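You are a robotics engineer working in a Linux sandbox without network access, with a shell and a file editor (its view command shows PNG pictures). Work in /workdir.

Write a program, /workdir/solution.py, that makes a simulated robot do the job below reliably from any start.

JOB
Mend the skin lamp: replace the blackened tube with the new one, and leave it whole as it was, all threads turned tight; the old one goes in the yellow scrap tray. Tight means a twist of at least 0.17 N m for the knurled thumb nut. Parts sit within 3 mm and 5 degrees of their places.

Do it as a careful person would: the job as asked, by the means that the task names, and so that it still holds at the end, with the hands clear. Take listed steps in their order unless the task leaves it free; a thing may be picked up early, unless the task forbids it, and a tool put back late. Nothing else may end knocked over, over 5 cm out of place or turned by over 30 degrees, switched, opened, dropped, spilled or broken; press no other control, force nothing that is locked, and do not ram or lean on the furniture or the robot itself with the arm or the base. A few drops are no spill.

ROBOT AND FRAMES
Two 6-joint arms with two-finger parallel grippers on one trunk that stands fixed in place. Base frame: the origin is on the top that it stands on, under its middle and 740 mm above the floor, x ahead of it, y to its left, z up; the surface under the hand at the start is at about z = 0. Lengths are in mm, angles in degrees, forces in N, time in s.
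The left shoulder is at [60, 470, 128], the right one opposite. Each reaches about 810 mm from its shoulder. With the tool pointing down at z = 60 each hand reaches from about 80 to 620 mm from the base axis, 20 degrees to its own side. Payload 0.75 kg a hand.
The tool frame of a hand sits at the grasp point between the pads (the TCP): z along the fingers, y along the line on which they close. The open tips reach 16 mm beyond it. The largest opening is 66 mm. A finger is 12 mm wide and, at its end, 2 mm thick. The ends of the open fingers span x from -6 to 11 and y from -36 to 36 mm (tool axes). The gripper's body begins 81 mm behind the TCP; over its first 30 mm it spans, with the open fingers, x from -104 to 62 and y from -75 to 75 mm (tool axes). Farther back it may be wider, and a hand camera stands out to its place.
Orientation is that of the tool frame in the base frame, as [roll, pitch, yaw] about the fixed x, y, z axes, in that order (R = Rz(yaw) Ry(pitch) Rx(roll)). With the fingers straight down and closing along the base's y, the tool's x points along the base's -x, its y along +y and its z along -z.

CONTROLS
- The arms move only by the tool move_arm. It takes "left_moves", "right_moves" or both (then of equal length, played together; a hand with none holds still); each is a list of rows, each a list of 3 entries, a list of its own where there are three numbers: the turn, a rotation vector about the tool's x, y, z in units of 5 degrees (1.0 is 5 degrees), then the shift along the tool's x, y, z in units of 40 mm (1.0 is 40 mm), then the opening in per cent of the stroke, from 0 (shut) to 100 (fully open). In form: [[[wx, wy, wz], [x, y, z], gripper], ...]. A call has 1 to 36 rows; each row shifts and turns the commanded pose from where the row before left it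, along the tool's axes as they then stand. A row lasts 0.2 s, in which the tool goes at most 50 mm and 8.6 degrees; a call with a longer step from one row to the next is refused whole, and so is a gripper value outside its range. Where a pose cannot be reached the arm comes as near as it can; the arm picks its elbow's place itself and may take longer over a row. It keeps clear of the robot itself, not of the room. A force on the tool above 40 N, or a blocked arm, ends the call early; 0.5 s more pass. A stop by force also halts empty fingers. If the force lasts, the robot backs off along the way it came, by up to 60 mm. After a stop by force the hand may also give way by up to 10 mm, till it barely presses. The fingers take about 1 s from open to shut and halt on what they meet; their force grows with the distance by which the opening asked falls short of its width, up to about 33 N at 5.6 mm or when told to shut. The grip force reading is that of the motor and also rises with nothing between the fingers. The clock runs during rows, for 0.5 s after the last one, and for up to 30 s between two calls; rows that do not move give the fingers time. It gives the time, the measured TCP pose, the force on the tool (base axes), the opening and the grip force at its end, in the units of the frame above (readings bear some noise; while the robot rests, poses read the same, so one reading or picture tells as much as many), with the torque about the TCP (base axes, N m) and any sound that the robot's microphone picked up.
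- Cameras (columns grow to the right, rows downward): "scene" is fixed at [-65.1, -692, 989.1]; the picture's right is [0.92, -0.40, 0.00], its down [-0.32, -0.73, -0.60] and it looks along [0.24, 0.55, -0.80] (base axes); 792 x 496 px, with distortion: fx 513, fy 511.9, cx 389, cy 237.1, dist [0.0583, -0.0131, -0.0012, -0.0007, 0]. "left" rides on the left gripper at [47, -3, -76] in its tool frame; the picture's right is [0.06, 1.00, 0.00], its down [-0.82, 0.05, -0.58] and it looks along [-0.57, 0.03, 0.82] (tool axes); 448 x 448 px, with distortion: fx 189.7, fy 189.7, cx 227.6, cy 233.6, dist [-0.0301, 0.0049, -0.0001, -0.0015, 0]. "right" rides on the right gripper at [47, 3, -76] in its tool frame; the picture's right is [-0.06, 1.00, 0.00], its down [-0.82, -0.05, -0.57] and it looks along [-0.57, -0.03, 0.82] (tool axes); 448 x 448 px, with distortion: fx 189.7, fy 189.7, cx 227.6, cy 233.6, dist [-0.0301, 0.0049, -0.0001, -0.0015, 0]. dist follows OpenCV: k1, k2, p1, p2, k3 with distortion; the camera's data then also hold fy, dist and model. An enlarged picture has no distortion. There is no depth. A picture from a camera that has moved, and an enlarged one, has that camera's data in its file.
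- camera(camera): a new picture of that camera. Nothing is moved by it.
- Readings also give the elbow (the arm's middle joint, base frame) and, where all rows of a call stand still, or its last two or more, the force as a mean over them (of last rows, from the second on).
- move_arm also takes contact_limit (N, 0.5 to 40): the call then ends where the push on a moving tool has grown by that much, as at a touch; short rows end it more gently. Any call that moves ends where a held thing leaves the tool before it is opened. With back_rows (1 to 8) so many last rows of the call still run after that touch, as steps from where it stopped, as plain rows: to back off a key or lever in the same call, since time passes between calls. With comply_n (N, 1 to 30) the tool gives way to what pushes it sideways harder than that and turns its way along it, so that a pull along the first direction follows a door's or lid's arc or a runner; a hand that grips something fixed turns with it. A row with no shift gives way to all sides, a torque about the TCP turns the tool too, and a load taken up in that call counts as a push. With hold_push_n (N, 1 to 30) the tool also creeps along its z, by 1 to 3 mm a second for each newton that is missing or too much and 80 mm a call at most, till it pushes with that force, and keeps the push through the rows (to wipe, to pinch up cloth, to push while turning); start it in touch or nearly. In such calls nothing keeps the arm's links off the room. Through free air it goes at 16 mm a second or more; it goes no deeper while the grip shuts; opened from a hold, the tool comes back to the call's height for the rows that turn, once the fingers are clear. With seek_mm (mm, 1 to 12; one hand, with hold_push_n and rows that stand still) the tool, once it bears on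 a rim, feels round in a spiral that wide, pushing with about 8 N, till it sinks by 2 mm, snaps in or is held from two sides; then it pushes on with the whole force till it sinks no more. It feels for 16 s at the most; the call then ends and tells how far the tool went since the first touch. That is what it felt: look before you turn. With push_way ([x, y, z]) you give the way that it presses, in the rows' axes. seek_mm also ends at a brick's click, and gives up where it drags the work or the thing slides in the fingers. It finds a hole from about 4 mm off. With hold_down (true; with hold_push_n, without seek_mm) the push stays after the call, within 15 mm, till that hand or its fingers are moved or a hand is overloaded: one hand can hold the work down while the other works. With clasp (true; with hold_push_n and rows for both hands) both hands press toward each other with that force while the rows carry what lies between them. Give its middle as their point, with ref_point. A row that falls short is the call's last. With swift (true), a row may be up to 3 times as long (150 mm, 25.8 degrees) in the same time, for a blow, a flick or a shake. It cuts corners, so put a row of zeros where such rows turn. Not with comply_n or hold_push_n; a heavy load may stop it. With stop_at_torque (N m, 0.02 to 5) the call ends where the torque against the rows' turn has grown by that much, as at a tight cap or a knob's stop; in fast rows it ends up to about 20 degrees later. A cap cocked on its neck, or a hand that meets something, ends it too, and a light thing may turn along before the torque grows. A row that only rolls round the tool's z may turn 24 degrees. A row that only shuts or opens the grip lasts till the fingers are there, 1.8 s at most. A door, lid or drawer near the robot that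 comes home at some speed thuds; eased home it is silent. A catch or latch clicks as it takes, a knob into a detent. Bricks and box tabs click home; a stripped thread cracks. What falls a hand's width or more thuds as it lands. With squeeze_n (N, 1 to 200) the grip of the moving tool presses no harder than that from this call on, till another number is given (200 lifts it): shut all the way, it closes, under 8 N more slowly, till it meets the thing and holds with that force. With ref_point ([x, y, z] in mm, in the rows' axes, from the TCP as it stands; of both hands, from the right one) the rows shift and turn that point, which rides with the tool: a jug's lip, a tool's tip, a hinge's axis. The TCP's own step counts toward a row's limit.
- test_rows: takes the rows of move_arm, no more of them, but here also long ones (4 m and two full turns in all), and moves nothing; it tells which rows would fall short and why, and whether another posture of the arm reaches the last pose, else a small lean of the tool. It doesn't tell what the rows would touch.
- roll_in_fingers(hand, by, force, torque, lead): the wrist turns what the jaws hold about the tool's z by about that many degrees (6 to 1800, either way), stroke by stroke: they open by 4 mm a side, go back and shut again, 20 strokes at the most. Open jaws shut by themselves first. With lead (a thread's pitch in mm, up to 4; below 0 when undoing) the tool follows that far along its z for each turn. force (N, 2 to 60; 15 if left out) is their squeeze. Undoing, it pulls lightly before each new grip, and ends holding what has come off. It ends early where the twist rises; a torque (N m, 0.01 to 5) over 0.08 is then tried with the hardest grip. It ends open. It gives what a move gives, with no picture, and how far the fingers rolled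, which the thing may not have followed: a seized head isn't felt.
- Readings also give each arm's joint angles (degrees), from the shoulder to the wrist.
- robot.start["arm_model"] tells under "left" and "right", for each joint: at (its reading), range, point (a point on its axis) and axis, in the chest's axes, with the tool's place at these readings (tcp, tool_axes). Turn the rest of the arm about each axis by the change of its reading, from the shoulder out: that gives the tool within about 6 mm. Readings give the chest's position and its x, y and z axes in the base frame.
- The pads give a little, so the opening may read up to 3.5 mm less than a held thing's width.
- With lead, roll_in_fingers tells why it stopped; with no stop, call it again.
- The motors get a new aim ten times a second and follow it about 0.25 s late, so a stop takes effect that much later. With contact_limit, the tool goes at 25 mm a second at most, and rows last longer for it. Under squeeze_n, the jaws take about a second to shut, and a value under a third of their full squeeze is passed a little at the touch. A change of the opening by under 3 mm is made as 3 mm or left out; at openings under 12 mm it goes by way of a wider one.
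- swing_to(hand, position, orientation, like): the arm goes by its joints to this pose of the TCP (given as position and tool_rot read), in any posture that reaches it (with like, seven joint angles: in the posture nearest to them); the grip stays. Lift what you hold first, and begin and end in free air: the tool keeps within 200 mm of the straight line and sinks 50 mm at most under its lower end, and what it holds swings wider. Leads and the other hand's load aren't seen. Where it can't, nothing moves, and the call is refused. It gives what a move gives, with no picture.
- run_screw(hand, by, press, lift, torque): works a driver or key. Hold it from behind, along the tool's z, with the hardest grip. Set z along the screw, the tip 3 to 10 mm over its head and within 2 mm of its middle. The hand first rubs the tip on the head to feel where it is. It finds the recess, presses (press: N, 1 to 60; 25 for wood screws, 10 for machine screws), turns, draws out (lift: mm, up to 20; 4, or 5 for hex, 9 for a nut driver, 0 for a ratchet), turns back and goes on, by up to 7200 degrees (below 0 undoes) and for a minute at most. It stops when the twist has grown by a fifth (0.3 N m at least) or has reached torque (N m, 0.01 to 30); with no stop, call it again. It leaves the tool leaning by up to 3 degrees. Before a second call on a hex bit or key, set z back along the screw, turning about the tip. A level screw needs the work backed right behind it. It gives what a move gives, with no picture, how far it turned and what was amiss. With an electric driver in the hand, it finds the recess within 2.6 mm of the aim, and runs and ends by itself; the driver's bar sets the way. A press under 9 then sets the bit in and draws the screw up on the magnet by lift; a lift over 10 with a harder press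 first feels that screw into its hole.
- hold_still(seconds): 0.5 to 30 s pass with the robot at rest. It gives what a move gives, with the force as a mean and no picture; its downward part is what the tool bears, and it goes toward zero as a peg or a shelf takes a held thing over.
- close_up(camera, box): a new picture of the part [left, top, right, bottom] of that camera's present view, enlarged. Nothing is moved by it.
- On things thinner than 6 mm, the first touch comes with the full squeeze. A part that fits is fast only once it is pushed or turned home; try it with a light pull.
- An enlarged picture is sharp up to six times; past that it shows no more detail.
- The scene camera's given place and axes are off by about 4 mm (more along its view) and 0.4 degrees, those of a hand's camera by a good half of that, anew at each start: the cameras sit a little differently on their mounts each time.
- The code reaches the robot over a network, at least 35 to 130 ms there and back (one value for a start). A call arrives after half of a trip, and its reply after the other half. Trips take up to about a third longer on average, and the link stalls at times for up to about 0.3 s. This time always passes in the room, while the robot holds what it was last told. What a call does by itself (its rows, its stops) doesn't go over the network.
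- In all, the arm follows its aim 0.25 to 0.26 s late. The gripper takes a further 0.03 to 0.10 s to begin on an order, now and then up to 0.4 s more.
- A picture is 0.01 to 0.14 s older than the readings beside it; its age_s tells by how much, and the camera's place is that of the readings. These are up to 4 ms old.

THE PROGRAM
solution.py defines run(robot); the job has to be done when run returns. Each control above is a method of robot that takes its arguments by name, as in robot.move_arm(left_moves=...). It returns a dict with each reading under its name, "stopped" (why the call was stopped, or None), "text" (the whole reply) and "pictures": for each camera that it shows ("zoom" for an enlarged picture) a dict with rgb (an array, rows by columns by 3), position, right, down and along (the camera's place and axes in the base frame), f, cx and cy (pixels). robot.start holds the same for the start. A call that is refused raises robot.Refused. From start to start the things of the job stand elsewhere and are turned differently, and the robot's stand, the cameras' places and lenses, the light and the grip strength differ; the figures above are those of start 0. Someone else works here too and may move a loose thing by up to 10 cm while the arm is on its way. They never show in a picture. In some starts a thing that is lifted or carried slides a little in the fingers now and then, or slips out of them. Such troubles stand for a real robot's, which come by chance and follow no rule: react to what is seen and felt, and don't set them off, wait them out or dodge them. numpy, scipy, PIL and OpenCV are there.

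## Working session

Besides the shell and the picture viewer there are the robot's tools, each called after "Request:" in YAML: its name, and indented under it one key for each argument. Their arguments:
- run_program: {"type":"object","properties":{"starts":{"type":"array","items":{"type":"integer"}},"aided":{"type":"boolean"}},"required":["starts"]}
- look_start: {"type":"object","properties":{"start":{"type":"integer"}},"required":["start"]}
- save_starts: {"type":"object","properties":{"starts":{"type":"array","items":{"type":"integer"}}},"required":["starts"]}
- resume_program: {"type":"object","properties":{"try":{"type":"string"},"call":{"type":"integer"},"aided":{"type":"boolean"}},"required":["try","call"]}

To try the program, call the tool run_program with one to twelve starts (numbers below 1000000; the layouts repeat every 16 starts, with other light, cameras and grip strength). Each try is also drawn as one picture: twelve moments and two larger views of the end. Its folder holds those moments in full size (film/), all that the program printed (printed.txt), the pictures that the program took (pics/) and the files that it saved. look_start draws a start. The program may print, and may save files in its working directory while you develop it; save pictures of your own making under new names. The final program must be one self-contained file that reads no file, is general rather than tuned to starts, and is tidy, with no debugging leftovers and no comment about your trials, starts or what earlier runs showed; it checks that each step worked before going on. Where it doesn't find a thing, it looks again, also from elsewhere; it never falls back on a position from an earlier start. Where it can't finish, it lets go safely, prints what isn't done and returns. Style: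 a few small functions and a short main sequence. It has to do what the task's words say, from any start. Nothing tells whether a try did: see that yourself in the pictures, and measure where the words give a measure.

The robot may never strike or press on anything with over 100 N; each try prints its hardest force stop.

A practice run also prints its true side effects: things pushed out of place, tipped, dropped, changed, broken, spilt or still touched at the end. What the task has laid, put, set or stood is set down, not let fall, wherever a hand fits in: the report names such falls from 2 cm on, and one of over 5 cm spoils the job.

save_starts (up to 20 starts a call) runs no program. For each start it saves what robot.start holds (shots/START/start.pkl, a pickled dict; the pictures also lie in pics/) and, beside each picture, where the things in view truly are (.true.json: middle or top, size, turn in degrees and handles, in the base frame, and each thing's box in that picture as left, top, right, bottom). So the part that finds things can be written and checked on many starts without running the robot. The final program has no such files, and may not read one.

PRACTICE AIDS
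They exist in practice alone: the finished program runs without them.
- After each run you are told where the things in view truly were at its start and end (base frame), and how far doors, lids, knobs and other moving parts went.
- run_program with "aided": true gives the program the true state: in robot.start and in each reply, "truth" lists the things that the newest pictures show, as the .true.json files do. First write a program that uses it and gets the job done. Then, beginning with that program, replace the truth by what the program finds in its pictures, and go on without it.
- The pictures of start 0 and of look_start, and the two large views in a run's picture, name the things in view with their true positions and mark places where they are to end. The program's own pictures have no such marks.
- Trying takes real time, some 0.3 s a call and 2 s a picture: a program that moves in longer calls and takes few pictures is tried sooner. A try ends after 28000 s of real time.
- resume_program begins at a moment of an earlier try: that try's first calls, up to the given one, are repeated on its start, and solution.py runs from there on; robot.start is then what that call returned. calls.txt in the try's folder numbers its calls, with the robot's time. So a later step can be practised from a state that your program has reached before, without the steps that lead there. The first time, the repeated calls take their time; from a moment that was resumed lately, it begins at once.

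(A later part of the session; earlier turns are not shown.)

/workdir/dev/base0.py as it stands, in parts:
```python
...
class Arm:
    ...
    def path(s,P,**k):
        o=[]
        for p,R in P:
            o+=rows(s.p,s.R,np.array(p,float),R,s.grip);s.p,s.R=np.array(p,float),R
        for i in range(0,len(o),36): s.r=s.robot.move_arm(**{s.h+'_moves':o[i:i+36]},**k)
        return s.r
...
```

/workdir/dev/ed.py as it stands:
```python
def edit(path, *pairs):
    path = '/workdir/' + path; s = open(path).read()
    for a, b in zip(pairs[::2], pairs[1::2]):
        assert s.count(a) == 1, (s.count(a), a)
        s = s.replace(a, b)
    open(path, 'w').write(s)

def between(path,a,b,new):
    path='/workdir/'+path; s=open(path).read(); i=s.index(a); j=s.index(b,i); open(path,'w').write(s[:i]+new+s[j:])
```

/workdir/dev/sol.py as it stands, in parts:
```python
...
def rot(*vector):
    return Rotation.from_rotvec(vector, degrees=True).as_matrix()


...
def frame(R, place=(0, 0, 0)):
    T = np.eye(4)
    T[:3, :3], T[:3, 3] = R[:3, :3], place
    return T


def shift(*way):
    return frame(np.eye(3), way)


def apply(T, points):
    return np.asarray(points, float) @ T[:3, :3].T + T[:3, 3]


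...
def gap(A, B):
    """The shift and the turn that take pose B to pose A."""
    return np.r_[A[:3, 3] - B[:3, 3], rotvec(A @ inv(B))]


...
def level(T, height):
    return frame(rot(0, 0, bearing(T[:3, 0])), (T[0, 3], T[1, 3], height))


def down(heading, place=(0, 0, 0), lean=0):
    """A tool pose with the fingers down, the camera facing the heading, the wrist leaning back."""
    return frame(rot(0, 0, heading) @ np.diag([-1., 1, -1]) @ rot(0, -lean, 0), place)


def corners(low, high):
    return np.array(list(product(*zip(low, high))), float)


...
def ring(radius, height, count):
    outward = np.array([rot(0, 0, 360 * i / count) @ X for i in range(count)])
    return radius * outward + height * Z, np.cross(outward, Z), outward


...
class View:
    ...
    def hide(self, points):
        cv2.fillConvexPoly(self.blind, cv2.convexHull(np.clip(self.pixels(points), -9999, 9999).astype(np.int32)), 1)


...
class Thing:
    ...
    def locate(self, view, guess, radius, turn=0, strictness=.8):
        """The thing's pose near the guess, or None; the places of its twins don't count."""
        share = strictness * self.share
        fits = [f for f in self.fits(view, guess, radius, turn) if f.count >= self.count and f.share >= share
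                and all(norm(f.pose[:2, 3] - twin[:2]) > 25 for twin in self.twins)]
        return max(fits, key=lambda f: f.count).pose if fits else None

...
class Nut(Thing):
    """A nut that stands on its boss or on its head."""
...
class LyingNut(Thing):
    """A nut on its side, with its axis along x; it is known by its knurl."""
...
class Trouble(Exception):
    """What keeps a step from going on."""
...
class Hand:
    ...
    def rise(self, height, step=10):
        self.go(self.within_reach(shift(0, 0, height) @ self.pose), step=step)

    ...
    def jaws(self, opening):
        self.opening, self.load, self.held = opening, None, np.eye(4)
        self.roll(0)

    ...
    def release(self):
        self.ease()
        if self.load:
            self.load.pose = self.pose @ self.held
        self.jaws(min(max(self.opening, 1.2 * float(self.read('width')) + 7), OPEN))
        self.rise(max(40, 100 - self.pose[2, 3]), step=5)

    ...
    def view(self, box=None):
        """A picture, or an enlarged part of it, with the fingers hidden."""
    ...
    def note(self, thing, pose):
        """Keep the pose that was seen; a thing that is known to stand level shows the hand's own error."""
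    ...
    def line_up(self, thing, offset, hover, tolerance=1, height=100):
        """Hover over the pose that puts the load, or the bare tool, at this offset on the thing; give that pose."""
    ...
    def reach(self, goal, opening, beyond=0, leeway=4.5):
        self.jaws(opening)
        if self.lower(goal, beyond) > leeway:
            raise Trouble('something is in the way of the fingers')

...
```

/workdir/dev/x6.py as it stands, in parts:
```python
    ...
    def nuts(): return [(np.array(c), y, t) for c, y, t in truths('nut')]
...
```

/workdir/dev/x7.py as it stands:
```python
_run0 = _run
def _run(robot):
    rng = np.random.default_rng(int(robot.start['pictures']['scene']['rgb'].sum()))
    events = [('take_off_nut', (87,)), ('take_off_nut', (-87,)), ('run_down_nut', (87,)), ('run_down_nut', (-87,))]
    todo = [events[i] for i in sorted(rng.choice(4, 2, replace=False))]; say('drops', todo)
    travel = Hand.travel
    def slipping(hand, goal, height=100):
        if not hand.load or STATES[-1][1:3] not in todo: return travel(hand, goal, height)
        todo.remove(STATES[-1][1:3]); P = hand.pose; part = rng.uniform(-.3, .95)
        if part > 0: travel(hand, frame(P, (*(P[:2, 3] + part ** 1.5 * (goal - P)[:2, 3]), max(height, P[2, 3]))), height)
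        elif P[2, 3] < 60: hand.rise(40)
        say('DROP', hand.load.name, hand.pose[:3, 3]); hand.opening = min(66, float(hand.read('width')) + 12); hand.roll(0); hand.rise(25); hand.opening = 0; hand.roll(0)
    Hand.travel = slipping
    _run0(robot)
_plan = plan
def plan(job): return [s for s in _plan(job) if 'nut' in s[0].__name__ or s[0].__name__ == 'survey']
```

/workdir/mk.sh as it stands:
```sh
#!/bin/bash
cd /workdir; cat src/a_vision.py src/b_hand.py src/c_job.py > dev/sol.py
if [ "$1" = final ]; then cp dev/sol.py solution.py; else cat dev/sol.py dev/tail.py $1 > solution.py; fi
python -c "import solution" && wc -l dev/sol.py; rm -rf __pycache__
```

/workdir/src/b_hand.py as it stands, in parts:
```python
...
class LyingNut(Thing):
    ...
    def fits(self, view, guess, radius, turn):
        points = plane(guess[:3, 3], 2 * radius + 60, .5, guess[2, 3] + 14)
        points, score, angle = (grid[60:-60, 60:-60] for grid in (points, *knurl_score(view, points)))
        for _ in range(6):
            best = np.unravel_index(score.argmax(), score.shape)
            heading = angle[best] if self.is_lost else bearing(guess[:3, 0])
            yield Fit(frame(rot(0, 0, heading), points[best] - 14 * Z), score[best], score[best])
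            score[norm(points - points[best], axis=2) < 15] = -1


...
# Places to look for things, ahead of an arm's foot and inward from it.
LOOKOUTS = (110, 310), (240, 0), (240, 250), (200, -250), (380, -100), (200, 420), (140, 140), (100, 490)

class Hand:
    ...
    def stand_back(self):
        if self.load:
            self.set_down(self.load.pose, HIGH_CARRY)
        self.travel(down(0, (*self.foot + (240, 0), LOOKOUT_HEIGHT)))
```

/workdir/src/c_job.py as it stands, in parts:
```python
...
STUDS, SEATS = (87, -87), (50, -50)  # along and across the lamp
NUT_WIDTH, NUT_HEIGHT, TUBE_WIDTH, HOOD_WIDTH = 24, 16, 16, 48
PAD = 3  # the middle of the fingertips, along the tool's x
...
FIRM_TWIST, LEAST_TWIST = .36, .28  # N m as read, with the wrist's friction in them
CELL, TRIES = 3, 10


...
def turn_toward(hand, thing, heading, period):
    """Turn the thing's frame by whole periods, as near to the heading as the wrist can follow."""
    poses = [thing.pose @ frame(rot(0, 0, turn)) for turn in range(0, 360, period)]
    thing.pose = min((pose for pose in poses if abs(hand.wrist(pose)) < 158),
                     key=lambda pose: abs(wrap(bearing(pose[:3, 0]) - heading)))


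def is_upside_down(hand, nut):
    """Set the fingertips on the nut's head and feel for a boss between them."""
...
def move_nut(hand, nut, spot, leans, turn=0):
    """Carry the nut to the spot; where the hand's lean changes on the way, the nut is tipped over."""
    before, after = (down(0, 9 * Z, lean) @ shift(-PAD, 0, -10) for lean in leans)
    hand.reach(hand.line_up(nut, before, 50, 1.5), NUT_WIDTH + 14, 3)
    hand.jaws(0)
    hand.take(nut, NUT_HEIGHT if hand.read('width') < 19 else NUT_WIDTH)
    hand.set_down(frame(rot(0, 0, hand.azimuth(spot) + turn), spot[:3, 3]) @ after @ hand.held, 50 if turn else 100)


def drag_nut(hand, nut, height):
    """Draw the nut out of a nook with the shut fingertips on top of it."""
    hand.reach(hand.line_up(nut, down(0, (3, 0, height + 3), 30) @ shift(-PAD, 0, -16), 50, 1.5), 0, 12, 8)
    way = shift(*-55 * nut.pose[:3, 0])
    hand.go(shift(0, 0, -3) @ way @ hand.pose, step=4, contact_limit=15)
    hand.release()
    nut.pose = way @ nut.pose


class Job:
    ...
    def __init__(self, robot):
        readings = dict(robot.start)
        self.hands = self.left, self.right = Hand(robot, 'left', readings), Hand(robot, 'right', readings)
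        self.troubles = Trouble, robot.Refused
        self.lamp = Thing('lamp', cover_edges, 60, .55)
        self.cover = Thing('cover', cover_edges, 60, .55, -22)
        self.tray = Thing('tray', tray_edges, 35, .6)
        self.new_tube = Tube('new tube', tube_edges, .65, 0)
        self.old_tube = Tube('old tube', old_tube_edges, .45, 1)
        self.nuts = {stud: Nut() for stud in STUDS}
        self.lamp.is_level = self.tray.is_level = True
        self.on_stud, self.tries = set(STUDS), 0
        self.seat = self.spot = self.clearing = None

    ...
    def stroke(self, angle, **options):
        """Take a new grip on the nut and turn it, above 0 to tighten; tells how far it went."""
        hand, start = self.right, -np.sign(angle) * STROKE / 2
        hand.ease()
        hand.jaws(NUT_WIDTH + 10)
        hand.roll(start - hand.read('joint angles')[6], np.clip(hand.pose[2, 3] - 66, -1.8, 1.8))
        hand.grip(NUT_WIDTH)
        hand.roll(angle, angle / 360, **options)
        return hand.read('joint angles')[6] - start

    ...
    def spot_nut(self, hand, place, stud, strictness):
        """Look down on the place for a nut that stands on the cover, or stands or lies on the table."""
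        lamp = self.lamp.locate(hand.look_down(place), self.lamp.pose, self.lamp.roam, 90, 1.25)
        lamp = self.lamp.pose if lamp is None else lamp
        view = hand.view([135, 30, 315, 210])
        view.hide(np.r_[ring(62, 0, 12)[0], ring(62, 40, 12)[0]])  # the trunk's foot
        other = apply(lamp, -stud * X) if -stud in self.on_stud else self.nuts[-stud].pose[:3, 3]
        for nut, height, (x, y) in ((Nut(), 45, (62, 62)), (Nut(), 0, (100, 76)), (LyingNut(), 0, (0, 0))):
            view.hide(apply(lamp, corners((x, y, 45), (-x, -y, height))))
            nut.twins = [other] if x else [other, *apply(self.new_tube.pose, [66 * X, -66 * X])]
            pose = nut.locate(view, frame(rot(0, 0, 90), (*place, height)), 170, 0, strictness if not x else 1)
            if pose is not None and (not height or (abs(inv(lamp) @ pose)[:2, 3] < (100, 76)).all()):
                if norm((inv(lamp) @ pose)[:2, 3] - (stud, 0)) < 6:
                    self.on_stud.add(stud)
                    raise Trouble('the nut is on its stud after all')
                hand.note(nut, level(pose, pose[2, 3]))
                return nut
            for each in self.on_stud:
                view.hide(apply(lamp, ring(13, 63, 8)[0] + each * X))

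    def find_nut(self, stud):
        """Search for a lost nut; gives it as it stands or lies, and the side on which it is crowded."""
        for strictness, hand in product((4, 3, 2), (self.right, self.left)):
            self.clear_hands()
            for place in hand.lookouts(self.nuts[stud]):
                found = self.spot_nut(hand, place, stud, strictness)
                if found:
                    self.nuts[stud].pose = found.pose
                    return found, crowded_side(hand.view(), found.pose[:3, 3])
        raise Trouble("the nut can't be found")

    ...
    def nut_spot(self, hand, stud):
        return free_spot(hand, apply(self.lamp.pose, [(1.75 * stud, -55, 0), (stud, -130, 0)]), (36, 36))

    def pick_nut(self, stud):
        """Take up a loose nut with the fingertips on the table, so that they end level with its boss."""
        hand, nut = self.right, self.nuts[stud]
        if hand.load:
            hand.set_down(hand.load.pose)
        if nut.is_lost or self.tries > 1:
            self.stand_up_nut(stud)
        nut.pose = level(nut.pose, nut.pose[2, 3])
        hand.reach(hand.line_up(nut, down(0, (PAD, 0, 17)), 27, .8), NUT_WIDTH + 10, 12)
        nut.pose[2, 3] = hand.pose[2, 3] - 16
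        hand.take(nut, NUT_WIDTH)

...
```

```bash
cd /workdir && python - <<'EOF'
import sys; sys.path.insert(0,'dev')
from ed import *
edit('src/c_job.py',
"CELL, TRIES = 3, 10\n","""CELL, TRIES = 3, 12
# Ways to get at a nut in a nook: the hand's turn from the crowded side, its lean, and whether it drags the nut out.
APPROACHES = ((0, 18, False), (0, 36, False), (0, 30, True), (180, -25, False), (-50, 18, False), (50, 18, False),
              (180, -30, True))
""",
"NUT_WIDTH + 14, 3)\n    hand.jaws(0)","NUT_WIDTH + 14, 3, 7)\n    hand.jaws(0)",
"NUT_WIDTH + 10, 12)","NUT_WIDTH + 10, 12, 8)",
"np.clip(hand.pose[2, 3] - 66, -1.8, 1.8)","np.clip(1.5 * (hand.pose[2, 3] - 66), -5, 1.8)",
"def drag_nut(hand, nut, height):","def drag_nut(hand, nut, height, lean):",
"""    hand.reach(hand.line_up(nut, down(0, (3, 0, height + 3), 30) @ shift(-PAD, 0, -16), 50, 1.5), 0, 12, 8)
    way = shift(*-55 * nut.pose[:3, 0])
""","""    ahead = np.sign(lean)
    hand.reach(hand.line_up(nut, down(0, (3 * ahead, 0, height + 3), lean) @ shift(-PAD, 0, -16), 50, 1.5), 0, 12, 8)
    way = shift(*-55 * ahead * nut.pose[:3, 0])
""",
"""contact_limit=15)
    hand.release()
""","""contact_limit=15)
    hand.rise(70, step=5)
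""")
between('src/c_job.py',"        other = apply(lamp, -stud * X)","    def find_nut",
'''        twins = [apply(lamp, -stud * X) if -stud in self.on_stud else self.nuts[-stud].pose[:3, 3]]
        for nut, height, sureness in ((Nut(), 45, 1), (LyingNut(), 45, 4), (Nut(), 0, 1), (LyingNut(), 0, strictness)):
            nut.twins = twins if isinstance(nut, Nut) else [*twins, *apply(self.new_tube.pose, [66 * X, -66 * X])]
            if not height:
                view.hide(apply(lamp, corners((100, 76, 45), (-100, -76, 0 if isinstance(nut, LyingNut) else 45))))
                for each in self.on_stud:
                    view.hide(apply(lamp, ring(13, 63, 8)[0] + each * X))
            pose = nut.locate(view, frame(rot(0, 0, 90), (*place, height)), 170, 0, sureness)
            if pose is None or pose[0, 3] > 400 or height and (abs(inv(lamp) @ pose)[:2, 3] > (95, 71)).any():
                continue
            if norm((inv(lamp) @ pose)[:2, 3] - (stud, 0)) < 5 and isinstance(nut, Nut):
                self.on_stud.add(stud)
                raise Trouble('the nut is on its stud after all')
            hand.note(nut, level(pose, pose[2, 3]))
            return nut

''')
EOF
grep -n "def between" -A5 dev/ed.py; sed -n '/def spot_nut/,/def nut_spot/p' src/c_job.py
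```

```text
8:def between(path,a,b,new):
9-    path='/workdir/'+path; s=open(path).read(); i=s.index(a); j=s.index(b,i); open(path,'w').write(s[:i]+new+s[j:])
    def spot_nut(self, hand, place, stud, strictness):
        """Look down on the place for a nut that stands on the cover, or stands or lies on the table."""
        lamp = self.lamp.locate(hand.look_down(place), self.lamp.pose, self.lamp.roam, 90, 1.25)
        lamp = self.lamp.pose if lamp is None else lamp
        view = hand.view([135, 30, 315, 210])
        view.hide(np.r_[ring(62, 0, 12)[0], ring(62, 40, 12)[0]])  # the trunk's foot
        twins = [apply(lamp, -stud * X) if -stud in self.on_stud else self.nuts[-stud].pose[:3, 3]]
        for nut, height, sureness in ((Nut(), 45, 1), (LyingNut(), 45, 4), (Nut(), 0, 1), (LyingNut(), 0, strictness)):
            nut.twins = twins if isinstance(nut, Nut) else [*twins, *apply(self.new_tube.pose, [66 * X, -66 * X])]
            if not height:
                view.hide(apply(lamp, corners((100, 76, 45), (-100, -76, 0 if isinstance(nut, LyingNut) else 45))))
                for each in self.on_stud:
                    view.hide(apply(lamp, ring(13, 63, 8)[0] + each * X))
            pose = nut.locate(view, frame(rot(0, 0, 90), (*place, height)), 170, 0, sureness)
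            if pose is None or pose[0, 3] > 400 or height and (abs(inv(lamp) @ pose)[:2, 3] > (95, 71)).any():
                continue
            if norm((inv(lamp) @ pose)[:2, 3] - (stud, 0)) < 5 and isinstance(nut, Nut):
                self.on_stud.add(stud)
                raise Trouble('the nut is on its stud after all')
            hand.note(nut, level(pose, pose[2, 3]))
            return nut

    def find_nut(self, stud):
        """Search for a lost nut; gives it as it stands or lies, and the side on which it is crowded."""
        for strictness, hand in product((4, 3, 2), (self.right, self.left)):
            self.clear_hands()
            for place in hand.lookouts(self.nuts[stud]):
                found = self.spot_nut(hand, place, stud, strictness)
                if found:
                    self.nuts[stud].pose = found.pose
                    return found, crowded_side(hand.view(), found.pose[:3, 3])
        raise Trouble("the nut can't be found")

    def stand_up_nut(self, stud):
        """Bring a lost nut to the clearing, and tip it over there till it stands on its boss."""
        left, right, nut, is_free = self.left, self.right, self.nuts[stud], False
        for moves in range(9):
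            found, crowded = self.find_nut(stud)
            stands, is_clear = isinstance(found, Nut), norm(gap(found.pose, self.clearing)[:2]) < 60
            heading = 90 if is_free or is_clear else crowded + (0, 0, -50, 50, 90)[self.tries // 2]
            wrist = apply(down(heading, found.pose[:3, 3], 18), -200 * Z)
            hand, other = (left, right) if wrist[1] > 20 else (right, left)
            other.stand_back()
            turn_toward(hand, found, heading, 5 if stands else 180 if is_clear else 90)
            if is_clear and stands and not is_upside_down(hand, found):
                return hand.note(nut, found.pose)
            if is_clear:
                move_nut(hand, found, self.clearing, (-32, 50), 68)
            elif self.tries in (3, 5, 7) and not moves and found.pose[2, 3] < 20:
                drag_nut(hand, found, NUT_HEIGHT if stands else NUT_WIDTH)
            else:
                move_nut(hand, found, self.clearing if hand is right else self.nut_spot(left, max(STUDS)), (18, 18))
                is_free = True
            nut.pose = found.pose
        raise Trouble("the nut doesn't come to stand on its boss")

    def nut_spot(self, hand, stud):
```

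```bash
cd /workdir && python - <<'EOF'
import sys; sys.path.insert(0,'dev')
from ed import *
between('src/c_job.py',"        twins = [apply(lamp, -stud * X)","    def find_nut",
'''        for each in self.on_stud:
            view.hide(apply(lamp, ring(13, 63, 8)[0] + each * X))
        other = apply(lamp, -stud * X) if -stud in self.on_stud else self.nuts[-stud].pose[:3, 3]
        for nut, height, least in ((Nut(), 45, 1), (LyingNut(), 45, 4), (Nut(), 0, 1), (LyingNut(), 0, strictness)):
            nut.twins = [other] if isinstance(nut, Nut) else [other, *apply(self.new_tube.pose, [66 * X, -66 * X])]
            if not height:
                view.hide(apply(lamp, corners((100, 76, 45), (-100, -76, 0))))
            pose = nut.locate(view, frame(rot(0, 0, 90), (*place, height)), 170, 0, least)
            if pose is not None and (not height or (abs(inv(lamp) @ pose)[:2, 3] < (97, 71)).all()):
                if norm((inv(lamp) @ pose)[:2, 3] - (stud, 0)) < 6:
                    self.on_stud.add(stud)
                    raise Trouble('the nut is on its stud after all')
                hand.note(nut, level(pose, pose[2, 3]))
                return nut

''')
edit('src/c_job.py',"for a nut that stands on the cover, or stands or lies on the table.","for a nut that stands or lies on the cover or on the table.")
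between('src/c_job.py',"        for moves in range(9):","    def nut_spot",
'''        for _ in range(9):
            found, crowded = self.find_nut(stud)
            stands, is_clear = isinstance(found, Nut), norm(gap(found.pose, self.clearing)[:2]) < 60
            turn, lean, drags = APPROACHES[self.approaches % len(APPROACHES)]
            self.approaches += 1
            heading = 90 if is_free or is_clear else crowded + turn
            wrist = apply(down(heading, found.pose[:3, 3], lean), -200 * Z)
            hand, other = (left, right) if wrist[1] > 20 else (right, left)
            other.stand_back()
            turn_toward(hand, found, heading, 5 if stands else 180 if is_clear else 90)
            if is_clear and stands and not is_upside_down(hand, found):
                self.approaches = 0
                return hand.note(nut, found.pose)
            if is_clear:
                move_nut(hand, found, self.clearing, (-32, 50), 68)
            elif drags and found.pose[2, 3] < 20:
                drag_nut(hand, found, NUT_HEIGHT if stands else NUT_WIDTH, lean)
            else:
                move_nut(hand, found, self.clearing if hand is right else self.nut_spot(left, max(STUDS)), (lean, lean))
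                is_free = True
            nut.pose, self.approaches = found.pose, 0
        raise Trouble("the nut doesn't come to stand on its boss")

''')
edit('src/c_job.py',"            self.approaches += 1\n","            self.approaches += not is_clear\n","                self.approaches = 0\n","",
"self.on_stud, self.tries = set(STUDS), 0","self.on_stud, self.tries, self.approaches = set(STUDS), 0, 0")
edit('src/b_hand.py',"""        for _ in range(6):
            best""","""        score[points[..., 0] > 400] = -1  # the print on the things at the back looks alike
        for _ in range(6):
            best""",
"LOOKOUTS = (110, 310), (240, 0), (240, 250), (200, -250), (380, -100), (200, 420), (140, 140), (100, 490)",
"LOOKOUTS = (110, 310), (240, 0), (240, 250), (200, -250), (380, -100), (200, 420), (140, 140), (100, 490), (0, 290)")
EOF
sed -i "s/rng.choice(4, 2/rng.choice(4, 2/" dev/x7.py; awk 'length>120' src/*.py; ./mk.sh dev/x7.py
```

```text
1142 dev/sol.py
```

Request:
run_program:
  starts: [33,35,37,39,41,45,47,48]
  aided: true

```text
start 33: the program ran to its end; ended at 1668 s after 822 calls; force stops 0; side effects: none; picture: runs/040_start33/film.png
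truly, at the start (base frame, mm): lamp front cover middle [134.0, -130.0, 43.0], turned -90.0 degrees; white tube middle [84.0, -130.0, 30.0], turned -90.0 degrees; new tube middle [304.0, -340.0, 8.0], turned -91.0 degrees; knurled thumb nut middle [134.0, -43.0, 53.0], turned -90.0 degrees; knurled thumb nut middle [134.0, -217.0, 53.0], turned -90.0 degrees; blackened tube middle [184.0, -130.0, 30.0], turned -90.0 degrees; yellow scrap tray top [254.0, 160.0, 4.0], turned -90.0 degrees; lens tissue box middle [559.0, 420.0, 25.0], turned -79.0 degrees; tube packing rest middle [254.0, -470.0, 10.0], turned -90.0 degrees; leaflet middle [442.0, -153.0, 133.0], turned -86.0 degrees; yellow scrap tray middle [254.0, 160.0, 14.0], turned -90.0 degrees; skin lamp body middle [134.0, -198.0, 28.0], turned -90.0 degrees; drying beads tub middle [559.0, 800.0, 45.0], turned -102.0 degrees
truly, at the end (base frame, mm): lamp front cover middle [126.0, -146.0, 43.0], turned -87.0 degrees; white tube middle [77.0, -148.0, 30.0], turned -87.0 degrees; new tube middle [304.0, -340.0, 8.0], turned -91.0 degrees; knurled thumb nut middle [122.0, -59.0, 53.0], turned -49.0 degrees; knurled thumb nut middle [131.0, -232.0, 53.0], turned -148.0 degrees; blackened tube middle [177.0, -143.0, 30.0], turned -87.0 degrees; yellow scrap tray top [254.0, 160.0, 4.0], turned -90.0 degrees; tube packing rest middle [254.0, -470.0, 10.0], turned -90.0 degrees; lens tissue box middle [559.0, 420.0, 25.0], turned -79.0 degrees; leaflet middle [442.0, -153.0, 133.0], turned -86.0 degrees; yellow scrap tray middle [254.0, 160.0, 14.0], turned -90.0 degrees
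take_off_nut: row 1 steps farther than a row can; nothing moved
take_off_nut: the nut slipped out of the fingers
take_off_nut: the nut isn't on its stud
take_off_nut: something is in the way of the fingers
take_off_nut: the left arm can't get there
take_off_nut: something is in the way of the fingers
take_off_nut: the left arm can't get there
take_off_nut: something is in the way of the fingers
take_off_nut: the left arm can't get there
take_off_nut: something is in the way of the fingers
take_off_nut: row 1 steps farther than a row can; nothing moved
run_down_nut: the nut slipped out of the fingers
run_down_nut: the nut isn't on its stud
run_down_nut: the nut isn't where it was
The lamp is mended.
calls 820 real 1228

start 35: the program ran to its end; ended at 564 s after 356 calls; force stops 0; side effects: none; picture: runs/040_start35/film.png
truly, at the start (base frame, mm): lamp front cover middle [134.0, -130.0, 43.0], turned -90.0 degrees; white tube middle [84.0, -130.0, 30.0], turned -90.0 degrees; new tube middle [350.0, -445.0, 8.0], turned -61.0 degrees; knurled thumb nut middle [134.0, -43.0, 53.0], turned -90.0 degrees; knurled thumb nut middle [134.0, -217.0, 53.0], turned -90.0 degrees; blackened tube middle [184.0, -130.0, 30.0], turned -90.0 degrees; yellow scrap tray top [254.0, 160.0, 4.0], turned -90.0 degrees; lens tissue box middle [559.0, 420.0, 25.0], turned -79.0 degrees; tube packing rest middle [254.0, -470.0, 10.0], turned -90.0 degrees; yellow scrap tray middle [254.0, 160.0, 14.0], turned -90.0 degrees; drying beads tub middle [559.0, 800.0, 45.0], turned -102.0 degrees; leaflet middle [443.0, -125.0, 133.0], turned -97.0 degrees
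truly, at the end (base frame, mm): lamp front cover middle [135.0, -137.0, 43.0], turned -89.0 degrees; white tube middle [85.0, -138.0, 30.0], turned -89.0 degrees; new tube middle [350.0, -445.0, 8.0], turned -61.0 degrees; knurled thumb nut middle [134.0, -50.0, 59.0], turned -150.0 degrees; knurled thumb nut middle [136.0, -224.0, 53.0], turned -89.0 degrees; blackened tube middle [185.0, -137.0, 30.0], turned -89.0 degrees; yellow scrap tray top [254.0, 160.0, 4.0], turned -90.0 degrees; tube packing rest middle [254.0, -470.0, 10.0], turned -90.0 degrees; lens tissue box middle [559.0, 420.0, 25.0], turned -79.0 degrees; leaflet middle [443.0, -125.0, 133.0], turned -97.0 degrees; yellow scrap tray middle [254.0, 160.0, 14.0], turned -90.0 degrees; skin lamp body middle [136.0, -205.0, 28.0], turned -89.0 degrees
take_off_nut: the nut slipped out of the fingers
take_off_nut: row 1 steps farther than a row can; nothing moved
take_off_nut: row 1 steps farther than a row can; nothing moved
take_off_nut: row 1 steps farther than a row can; nothing moved
take_off_nut: row 1 steps farther than a row can; nothing moved
take_off_nut: row 1 steps farther than a row can; nothing moved
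take_off_nut: row 1 steps farther than a row can; nothing moved
take_off_nut: row 1 steps farther than a row can; nothing moved
take_off_nut: row 1 steps farther than a row can; nothing moved
take_off_nut: row 1 steps farther than a row can; nothing moved
take_off_nut: row 1 steps farther than a row can; nothing moved
take_off_nut: row 1 steps farther than a row can; nothing moved
Not done: take_off_nut, take_off_nut, run_down_nut, tighten_nut, run_down_nut, tighten_nut
calls 345 real 450

start 37: the program ran to its end; ended at 1455 s after 766 calls; force stops 0; side effects: none; picture: runs/040_start37/film.png
truly, at the start (base frame, mm): lamp front cover middle [134.0, -130.0, 43.0], turned -90.0 degrees; white tube middle [84.0, -130.0, 30.0], turned -90.0 degrees; new tube middle [265.0, -341.0, 8.0], turned 86.0 degrees; knurled thumb nut middle [134.0, -43.0, 53.0], turned -90.0 degrees; knurled thumb nut middle [134.0, -217.0, 53.0], turned -90.0 degrees; blackened tube middle [184.0, -130.0, 30.0], turned -90.0 degrees; yellow scrap tray top [254.0, 160.0, 4.0], turned -90.0 degrees; lens tissue box middle [559.0, 420.0, 25.0], turned -79.0 degrees; leaflet middle [452.0, -223.0, 133.0], turned -102.0 degrees; tube packing rest middle [219.0, -477.0, 10.0], turned -98.0 degrees; skin lamp body middle [134.0, -198.0, 28.0], turned -90.0 degrees; yellow scrap tray middle [254.0, 160.0, 14.0], turned -90.0 degrees; drying beads tub middle [559.0, 800.0, 45.0], turned -102.0 degrees
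truly, at the end (base frame, mm): lamp front cover middle [121.0, -139.0, 43.0], turned -88.0 degrees; white tube middle [71.0, -141.0, 30.0], turned -88.0 degrees; new tube middle [265.0, -341.0, 8.0], turned 86.0 degrees; knurled thumb nut middle [118.0, -52.0, 53.0], turned -15.0 degrees; knurled thumb nut middle [125.0, -226.0, 53.0], turned -139.0 degrees; blackened tube middle [171.0, -137.0, 30.0], turned -88.0 degrees; yellow scrap tray top [254.0, 160.0, 4.0], turned -90.0 degrees; tube packing rest middle [219.0, -477.0, 10.0], turned -98.0 degrees; leaflet middle [452.0, -223.0, 133.0], turned -102.0 degrees; lens tissue box middle [559.0, 420.0, 25.0], turned -79.0 degrees; yellow scrap tray middle [254.0, 160.0, 14.0], turned -90.0 degrees
take_off_nut: the nut slipped out of the fingers
take_off_nut: the nut isn't on its stud
take_off_nut: row 1 steps farther than a row can; nothing moved
run_down_nut: the nut slipped out of the fingers
run_down_nut: the nut isn't on its stud
The lamp is mended.
calls 765 real 1122

start 39: the program ran to its end; ended at 1322 s after 766 calls; force stops 0; side effects: none; picture: runs/040_start39/film.png
truly, at the start (base frame, mm): lamp front cover middle [134.0, -130.0, 43.0], turned -90.0 degrees; white tube middle [84.0, -130.0, 30.0], turned -90.0 degrees; new tube middle [298.0, -407.0, 12.0], turned -154.0 degrees; knurled thumb nut middle [134.0, -43.0, 53.0], turned -90.0 degrees; knurled thumb nut middle [134.0, -217.0, 53.0], turned -90.0 degrees; blackened tube middle [184.0, -130.0, 30.0], turned -90.0 degrees; yellow scrap tray top [254.0, 160.0, 4.0], turned -90.0 degrees; tube packing rest middle [315.0, -374.0, 10.0], turned -93.0 degrees; leaflet middle [494.0, -112.0, 133.0], turned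 -81.0 degrees; yellow scrap tray middle [254.0, 160.0, 14.0], turned -90.0 degrees; skin lamp body middle [134.0, -198.0, 28.0], turned -90.0 degrees
truly, at the end (base frame, mm): lamp front cover middle [131.0, -138.0, 43.0], turned -90.0 degrees; white tube middle [81.0, -138.0, 30.0], turned -90.0 degrees; new tube middle [298.0, -407.0, 12.0], turned -154.0 degrees; knurled thumb nut middle [131.0, -51.0, 53.0], turned 1.0 degrees; knurled thumb nut middle [131.0, -225.0, 53.0], turned -23.0 degrees; blackened tube middle [181.0, -138.0, 30.0], turned -90.0 degrees; yellow scrap tray top [254.0, 160.0, 4.0], turned -90.0 degrees; tube packing rest middle [315.0, -374.0, 10.0], turned -93.0 degrees; lens tissue box middle [559.0, 420.0, 25.0], turned -79.0 degrees; yellow scrap tray middle [254.0, 160.0, 14.0], turned -90.0 degrees
take_off_nut: row 1 steps farther than a row can; nothing moved
take_off_nut: row 1 steps farther than a row can; nothing moved
take_off_nut: row 1 steps farther than a row can; nothing moved
take_off_nut: row 1 steps farther than a row can; nothing moved
take_off_nut: row 1 steps farther than a row can; nothing moved
take_off_nut: row 1 steps farther than a row can; nothing moved
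take_off_nut: row 1 steps farther than a row can; nothing moved
run_down_nut: the nut slipped out of the fingers
run_down_nut: the nut isn't on its stud
run_down_nut: the nut slipped out of the fingers
run_down_nut: the nut isn't on its stud
The lamp is mended.
calls 759 real 1046

start 41: the program ran to its end; ended at 1262 s after 673 calls; force stops 0; side effects: none; picture: runs/040_start41/film.png
truly, at the start (base frame, mm): lamp front cover middle [134.0, -130.0, 43.0], turned -90.0 degrees; white tube middle [84.0, -130.0, 30.0], turned -90.0 degrees; new tube middle [222.0, -646.0, 8.0], turned 46.0 degrees; knurled thumb nut middle [134.0, -43.0, 53.0], turned -90.0 degrees; knurled thumb nut middle [134.0, -217.0, 53.0], turned -90.0 degrees; blackened tube middle [184.0, -130.0, 30.0], turned -90.0 degrees; yellow scrap tray top [254.0, 160.0, 4.0], turned -90.0 degrees; tube packing rest middle [194.0, -511.0, 10.0], turned -110.0 degrees; lens tissue box middle [559.0, 420.0, 25.0], turned -79.0 degrees; leaflet middle [472.0, -217.0, 133.0], turned -81.0 degrees; skin lamp body middle [134.0, -197.0, 28.0], turned -90.0 degrees; yellow scrap tray middle [254.0, 160.0, 14.0], turned -90.0 degrees; drying beads tub middle [559.0, 800.0, 45.0], turned -102.0 degrees
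truly, at the end (base frame, mm): lamp front cover middle [135.0, -141.0, 43.0], turned -90.0 degrees; white tube middle [85.0, -141.0, 30.0], turned -90.0 degrees; new tube middle [222.0, -646.0, 8.0], turned 46.0 degrees; knurled thumb nut middle [136.0, -54.0, 53.0], turned 88.0 degrees; knurled thumb nut middle [135.0, -228.0, 53.0], turned 150.0 degrees; blackened tube middle [185.0, -142.0, 30.0], turned -90.0 degrees; yellow scrap tray top [254.0, 160.0, 4.0], turned -90.0 degrees; tube packing rest middle [194.0, -511.0, 10.0], turned -110.0 degrees; leaflet middle [472.0, -217.0, 133.0], turned -81.0 degrees; lens tissue box middle [559.0, 420.0, 25.0], turned -79.0 degrees; yellow scrap tray middle [254.0, 160.0, 14.0], turned -90.0 degrees; skin lamp body middle [135.0, -209.0, 28.0], turned -90.0 degrees
take_off_nut: the nut slipped out of the fingers
take_off_nut: the nut isn't on its stud
take_off_nut: something is in the way of the fingers
run_down_nut: the nut slipped out of the fingers
run_down_nut: the nut isn't on its stud
The lamp is mended.
calls 673 real 995

start 45: the program ran to its end; ended at 528 s after 285 calls; force stops 0; side effects: none; picture: runs/040_start45/film.png
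truly, at the start (base frame, mm): lamp front cover middle [134.0, -130.0, 43.0], turned -90.0 degrees; white tube middle [84.0, -130.0, 30.0], turned -90.0 degrees; new tube middle [325.0, -401.0, 8.0], turned 81.0 degrees; knurled thumb nut middle [134.0, -43.0, 53.0], turned -90.0 degrees; knurled thumb nut middle [134.0, -217.0, 53.0], turned -90.0 degrees; blackened tube middle [184.0, -130.0, 30.0], turned -90.0 degrees; yellow scrap tray top [254.0, 160.0, 4.0], turned -90.0 degrees; tube packing rest middle [254.0, -470.0, 10.0], turned -90.0 degrees; lens tissue box middle [559.0, 420.0, 25.0], turned -79.0 degrees; leaflet middle [482.0, -243.0, 133.0], turned -96.0 degrees; skin lamp body middle [134.0, -198.0, 28.0], turned -90.0 degrees; yellow scrap tray middle [254.0, 160.0, 14.0], turned -90.0 degrees; drying beads tub middle [559.0, 800.0, 45.0], turned -102.0 degrees
truly, at the end (base frame, mm): lamp front cover middle [133.0, -133.0, 43.0], turned -87.0 degrees; white tube middle [83.0, -136.0, 30.0], turned -88.0 degrees; new tube middle [325.0, -401.0, 8.0], turned 81.0 degrees; knurled thumb nut middle [189.0, 21.0, 8.0], turned -149.0 degrees; knurled thumb nut middle [308.0, -755.0, 8.0], turned -3.0 degrees; blackened tube middle [183.0, -133.0, 30.0], turned -88.0 degrees; yellow scrap tray top [254.0, 160.0, 4.0], turned -90.0 degrees; tube packing rest middle [254.0, -470.0, 10.0], turned -90.0 degrees; leaflet middle [482.0, -243.0, 133.0], turned -96.0 degrees; lens tissue box middle [559.0, 420.0, 25.0], turned -79.0 degrees; yellow scrap tray middle [254.0, 160.0, 14.0], turned -90.0 degrees
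take_off_nut: the nut slipped out of the fingers
take_off_nut: the nut isn't on its stud
take_off_nut: something is in the way of the fingers
take_off_nut: the right arm can't get there
take_off_nut: the right arm can't get there
take_off_nut: the right arm can't get there
take_off_nut: the right arm can't get there
take_off_nut: stopped in row 30 (right hand): the arm was blocked; the commanded pose is now the measured one
take_off_nut: the right arm can't get there
take_off_nut: the right arm can't get there
take_off_nut: the right arm can't get there
take_off_nut: the right arm can't get there
clear_hands: the right arm can't get there
clear_hands: the right arm can't get there
clear_hands: the right arm can't get there
clear_hands: the right arm can't get there
clear_hands: the right arm can't get there
clear_hands: the right arm can't get there
clear_hands: the right arm can't get there
clear_hands: the right arm can't get there
clear_hands: the right arm can't get there
clear_hands: the right arm can't get there
clear_hands: the right arm can't get there
clear_hands: the right arm can't get there
Not done: take_off_nut, run_down_nut, tighten_nut, run_down_nut, tighten_nut
calls 285 real 415

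start 47: the program ran to its end; ended at 3280 s after 1588 calls; force stops 1, the hardest at 40 N; side effects: none; picture: runs/040_start47/film.png
truly, at the start (base frame, mm): lamp front cover middle [134.0, -130.0, 43.0], turned -90.0 degrees; white tube middle [84.0, -130.0, 30.0], turned -90.0 degrees; new tube middle [304.0, -391.0, 16.0], turned 78.0 degrees; knurled thumb nut middle [134.0, -43.0, 53.0], turned -90.0 degrees; knurled thumb nut middle [134.0, -217.0, 53.0], turned -90.0 degrees; blackened tube middle [184.0, -130.0, 30.0], turned -90.0 degrees; yellow scrap tray top [254.0, 160.0, 4.0], turned -90.0 degrees; lens tissue box middle [559.0, 420.0, 25.0], turned -79.0 degrees; leaflet middle [475.0, -283.0, 133.0], turned -94.0 degrees; tube packing rest middle [286.0, -497.0, 10.0], turned -97.0 degrees; skin lamp body middle [134.0, -197.0, 28.0], turned -90.0 degrees; yellow scrap tray middle [254.0, 160.0, 14.0], turned -90.0 degrees; drying beads tub middle [559.0, 800.0, 45.0], turned -102.0 degrees
truly, at the end (base frame, mm): lamp front cover middle [164.0, -148.0, 43.0], turned -98.0 degrees; white tube middle [114.0, -140.0, 30.0], turned -98.0 degrees; new tube middle [322.0, -397.0, 16.0], turned 65.0 degrees; knurled thumb nut middle [176.0, -61.0, 53.0], turned -30.0 degrees; knurled thumb nut middle [329.0, -331.0, 12.0], turned 159.0 degrees; blackened tube middle [214.0, -154.0, 30.0], turned -98.0 degrees; yellow scrap tray top [254.0, 160.0, 4.0], turned -90.0 degrees; tube packing rest middle [288.0, -499.0, 10.0], turned -102.0 degrees; leaflet middle [475.0, -283.0, 133.0], turned -94.0 degrees; lens tissue box middle [559.0, 420.0, 25.0], turned -79.0 degrees; skin lamp body middle [155.0, -214.0,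 28.0], turned -98.0 degrees; yellow scrap tray middle [254.0, 160.0, 14.0], turned -90.0 degrees
take_off_nut: the nut slipped out of the fingers
take_off_nut: the nut isn't on its stud
take_off_nut: something is in the way of the fingers
take_off_nut: something is in the way of the fingers
take_off_nut: the right arm can't get there
take_off_nut: something is in the way of the fingers
take_off_nut: the right arm can't get there
take_off_nut: the right arm can't get there
tighten_nut: the nut isn't tight yet
run_down_nut: the nut slipped out of the fingers
run_down_nut: the nut isn't on its stud
run_down_nut: the nut isn't where it was
run_down_nut: the nut isn't where it was
run_down_nut: the nut isn't where it was
run_down_nut: the nut isn't where it was
run_down_nut: the nut isn't where it was
run_down_nut: the nut isn't where it was
run_down_nut: stopped in row 25 (left hand): the force on the tool passed its limit at 40 N (the readings are from after the stop); the commanded pose is now the measured one
run_down_nut: the nut isn't where it was
run_down_nut: the nut isn't where it was
run_down_nut: the nut can't be found
Not done: run_down_nut, tighten_nut
calls 1588 real 2676

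start 48: the program ran to its end; ended at 1062 s after 552 calls; force stops 0; side effects: none; picture: runs/040_start48/film.png
truly, at the start (base frame, mm): lamp front cover middle [134.0, -130.0, 43.0], turned -90.0 degrees; white tube middle [84.0, -130.0, 30.0], turned -90.0 degrees; new tube middle [300.0, -514.0, 10.0], turned 135.0 degrees; knurled thumb nut middle [134.0, -43.0, 53.0], turned -90.0 degrees; knurled thumb nut middle [134.0, -217.0, 53.0], turned -90.0 degrees; blackened tube middle [184.0, -130.0, 30.0], turned -90.0 degrees; yellow scrap tray top [254.0, 160.0, 4.0], turned -90.0 degrees; lens tissue box middle [559.0, 420.0, 25.0], turned -79.0 degrees; tube packing rest middle [246.0, -483.0, 10.0], turned -77.0 degrees; yellow scrap tray middle [254.0, 160.0, 14.0], turned -90.0 degrees; drying beads tub middle [559.0, 800.0, 45.0], turned -102.0 degrees; leaflet middle [466.0, -169.0, 133.0], turned -83.0 degrees
truly, at the end (base frame, mm): lamp front cover middle [127.0, -145.0, 43.0], turned -89.0 degrees; white tube middle [78.0, -145.0, 30.0], turned -89.0 degrees; new tube middle [300.0, -514.0, 10.0], turned 135.0 degrees; knurled thumb nut middle [126.0, -57.0, 53.0], turned -27.0 degrees; knurled thumb nut middle [130.0, -231.0, 53.0], turned -38.0 degrees; blackened tube middle [178.0, -143.0, 30.0], turned -89.0 degrees; yellow scrap tray top [254.0, 160.0, 4.0], turned -90.0 degrees; tube packing rest middle [246.0, -483.0, 10.0], turned -77.0 degrees; leaflet middle [466.0, -169.0, 133.0], turned -83.0 degrees; yellow scrap tray middle [254.0, 160.0, 14.0], turned -90.0 degrees
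take_off_nut: the nut slipped out of the fingers
take_off_nut: the nut isn't on its stud
run_down_nut: the nut slipped out of the fingers
run_down_nut: the nut isn't on its stud
The lamp is mended.
calls 552 real 868
```

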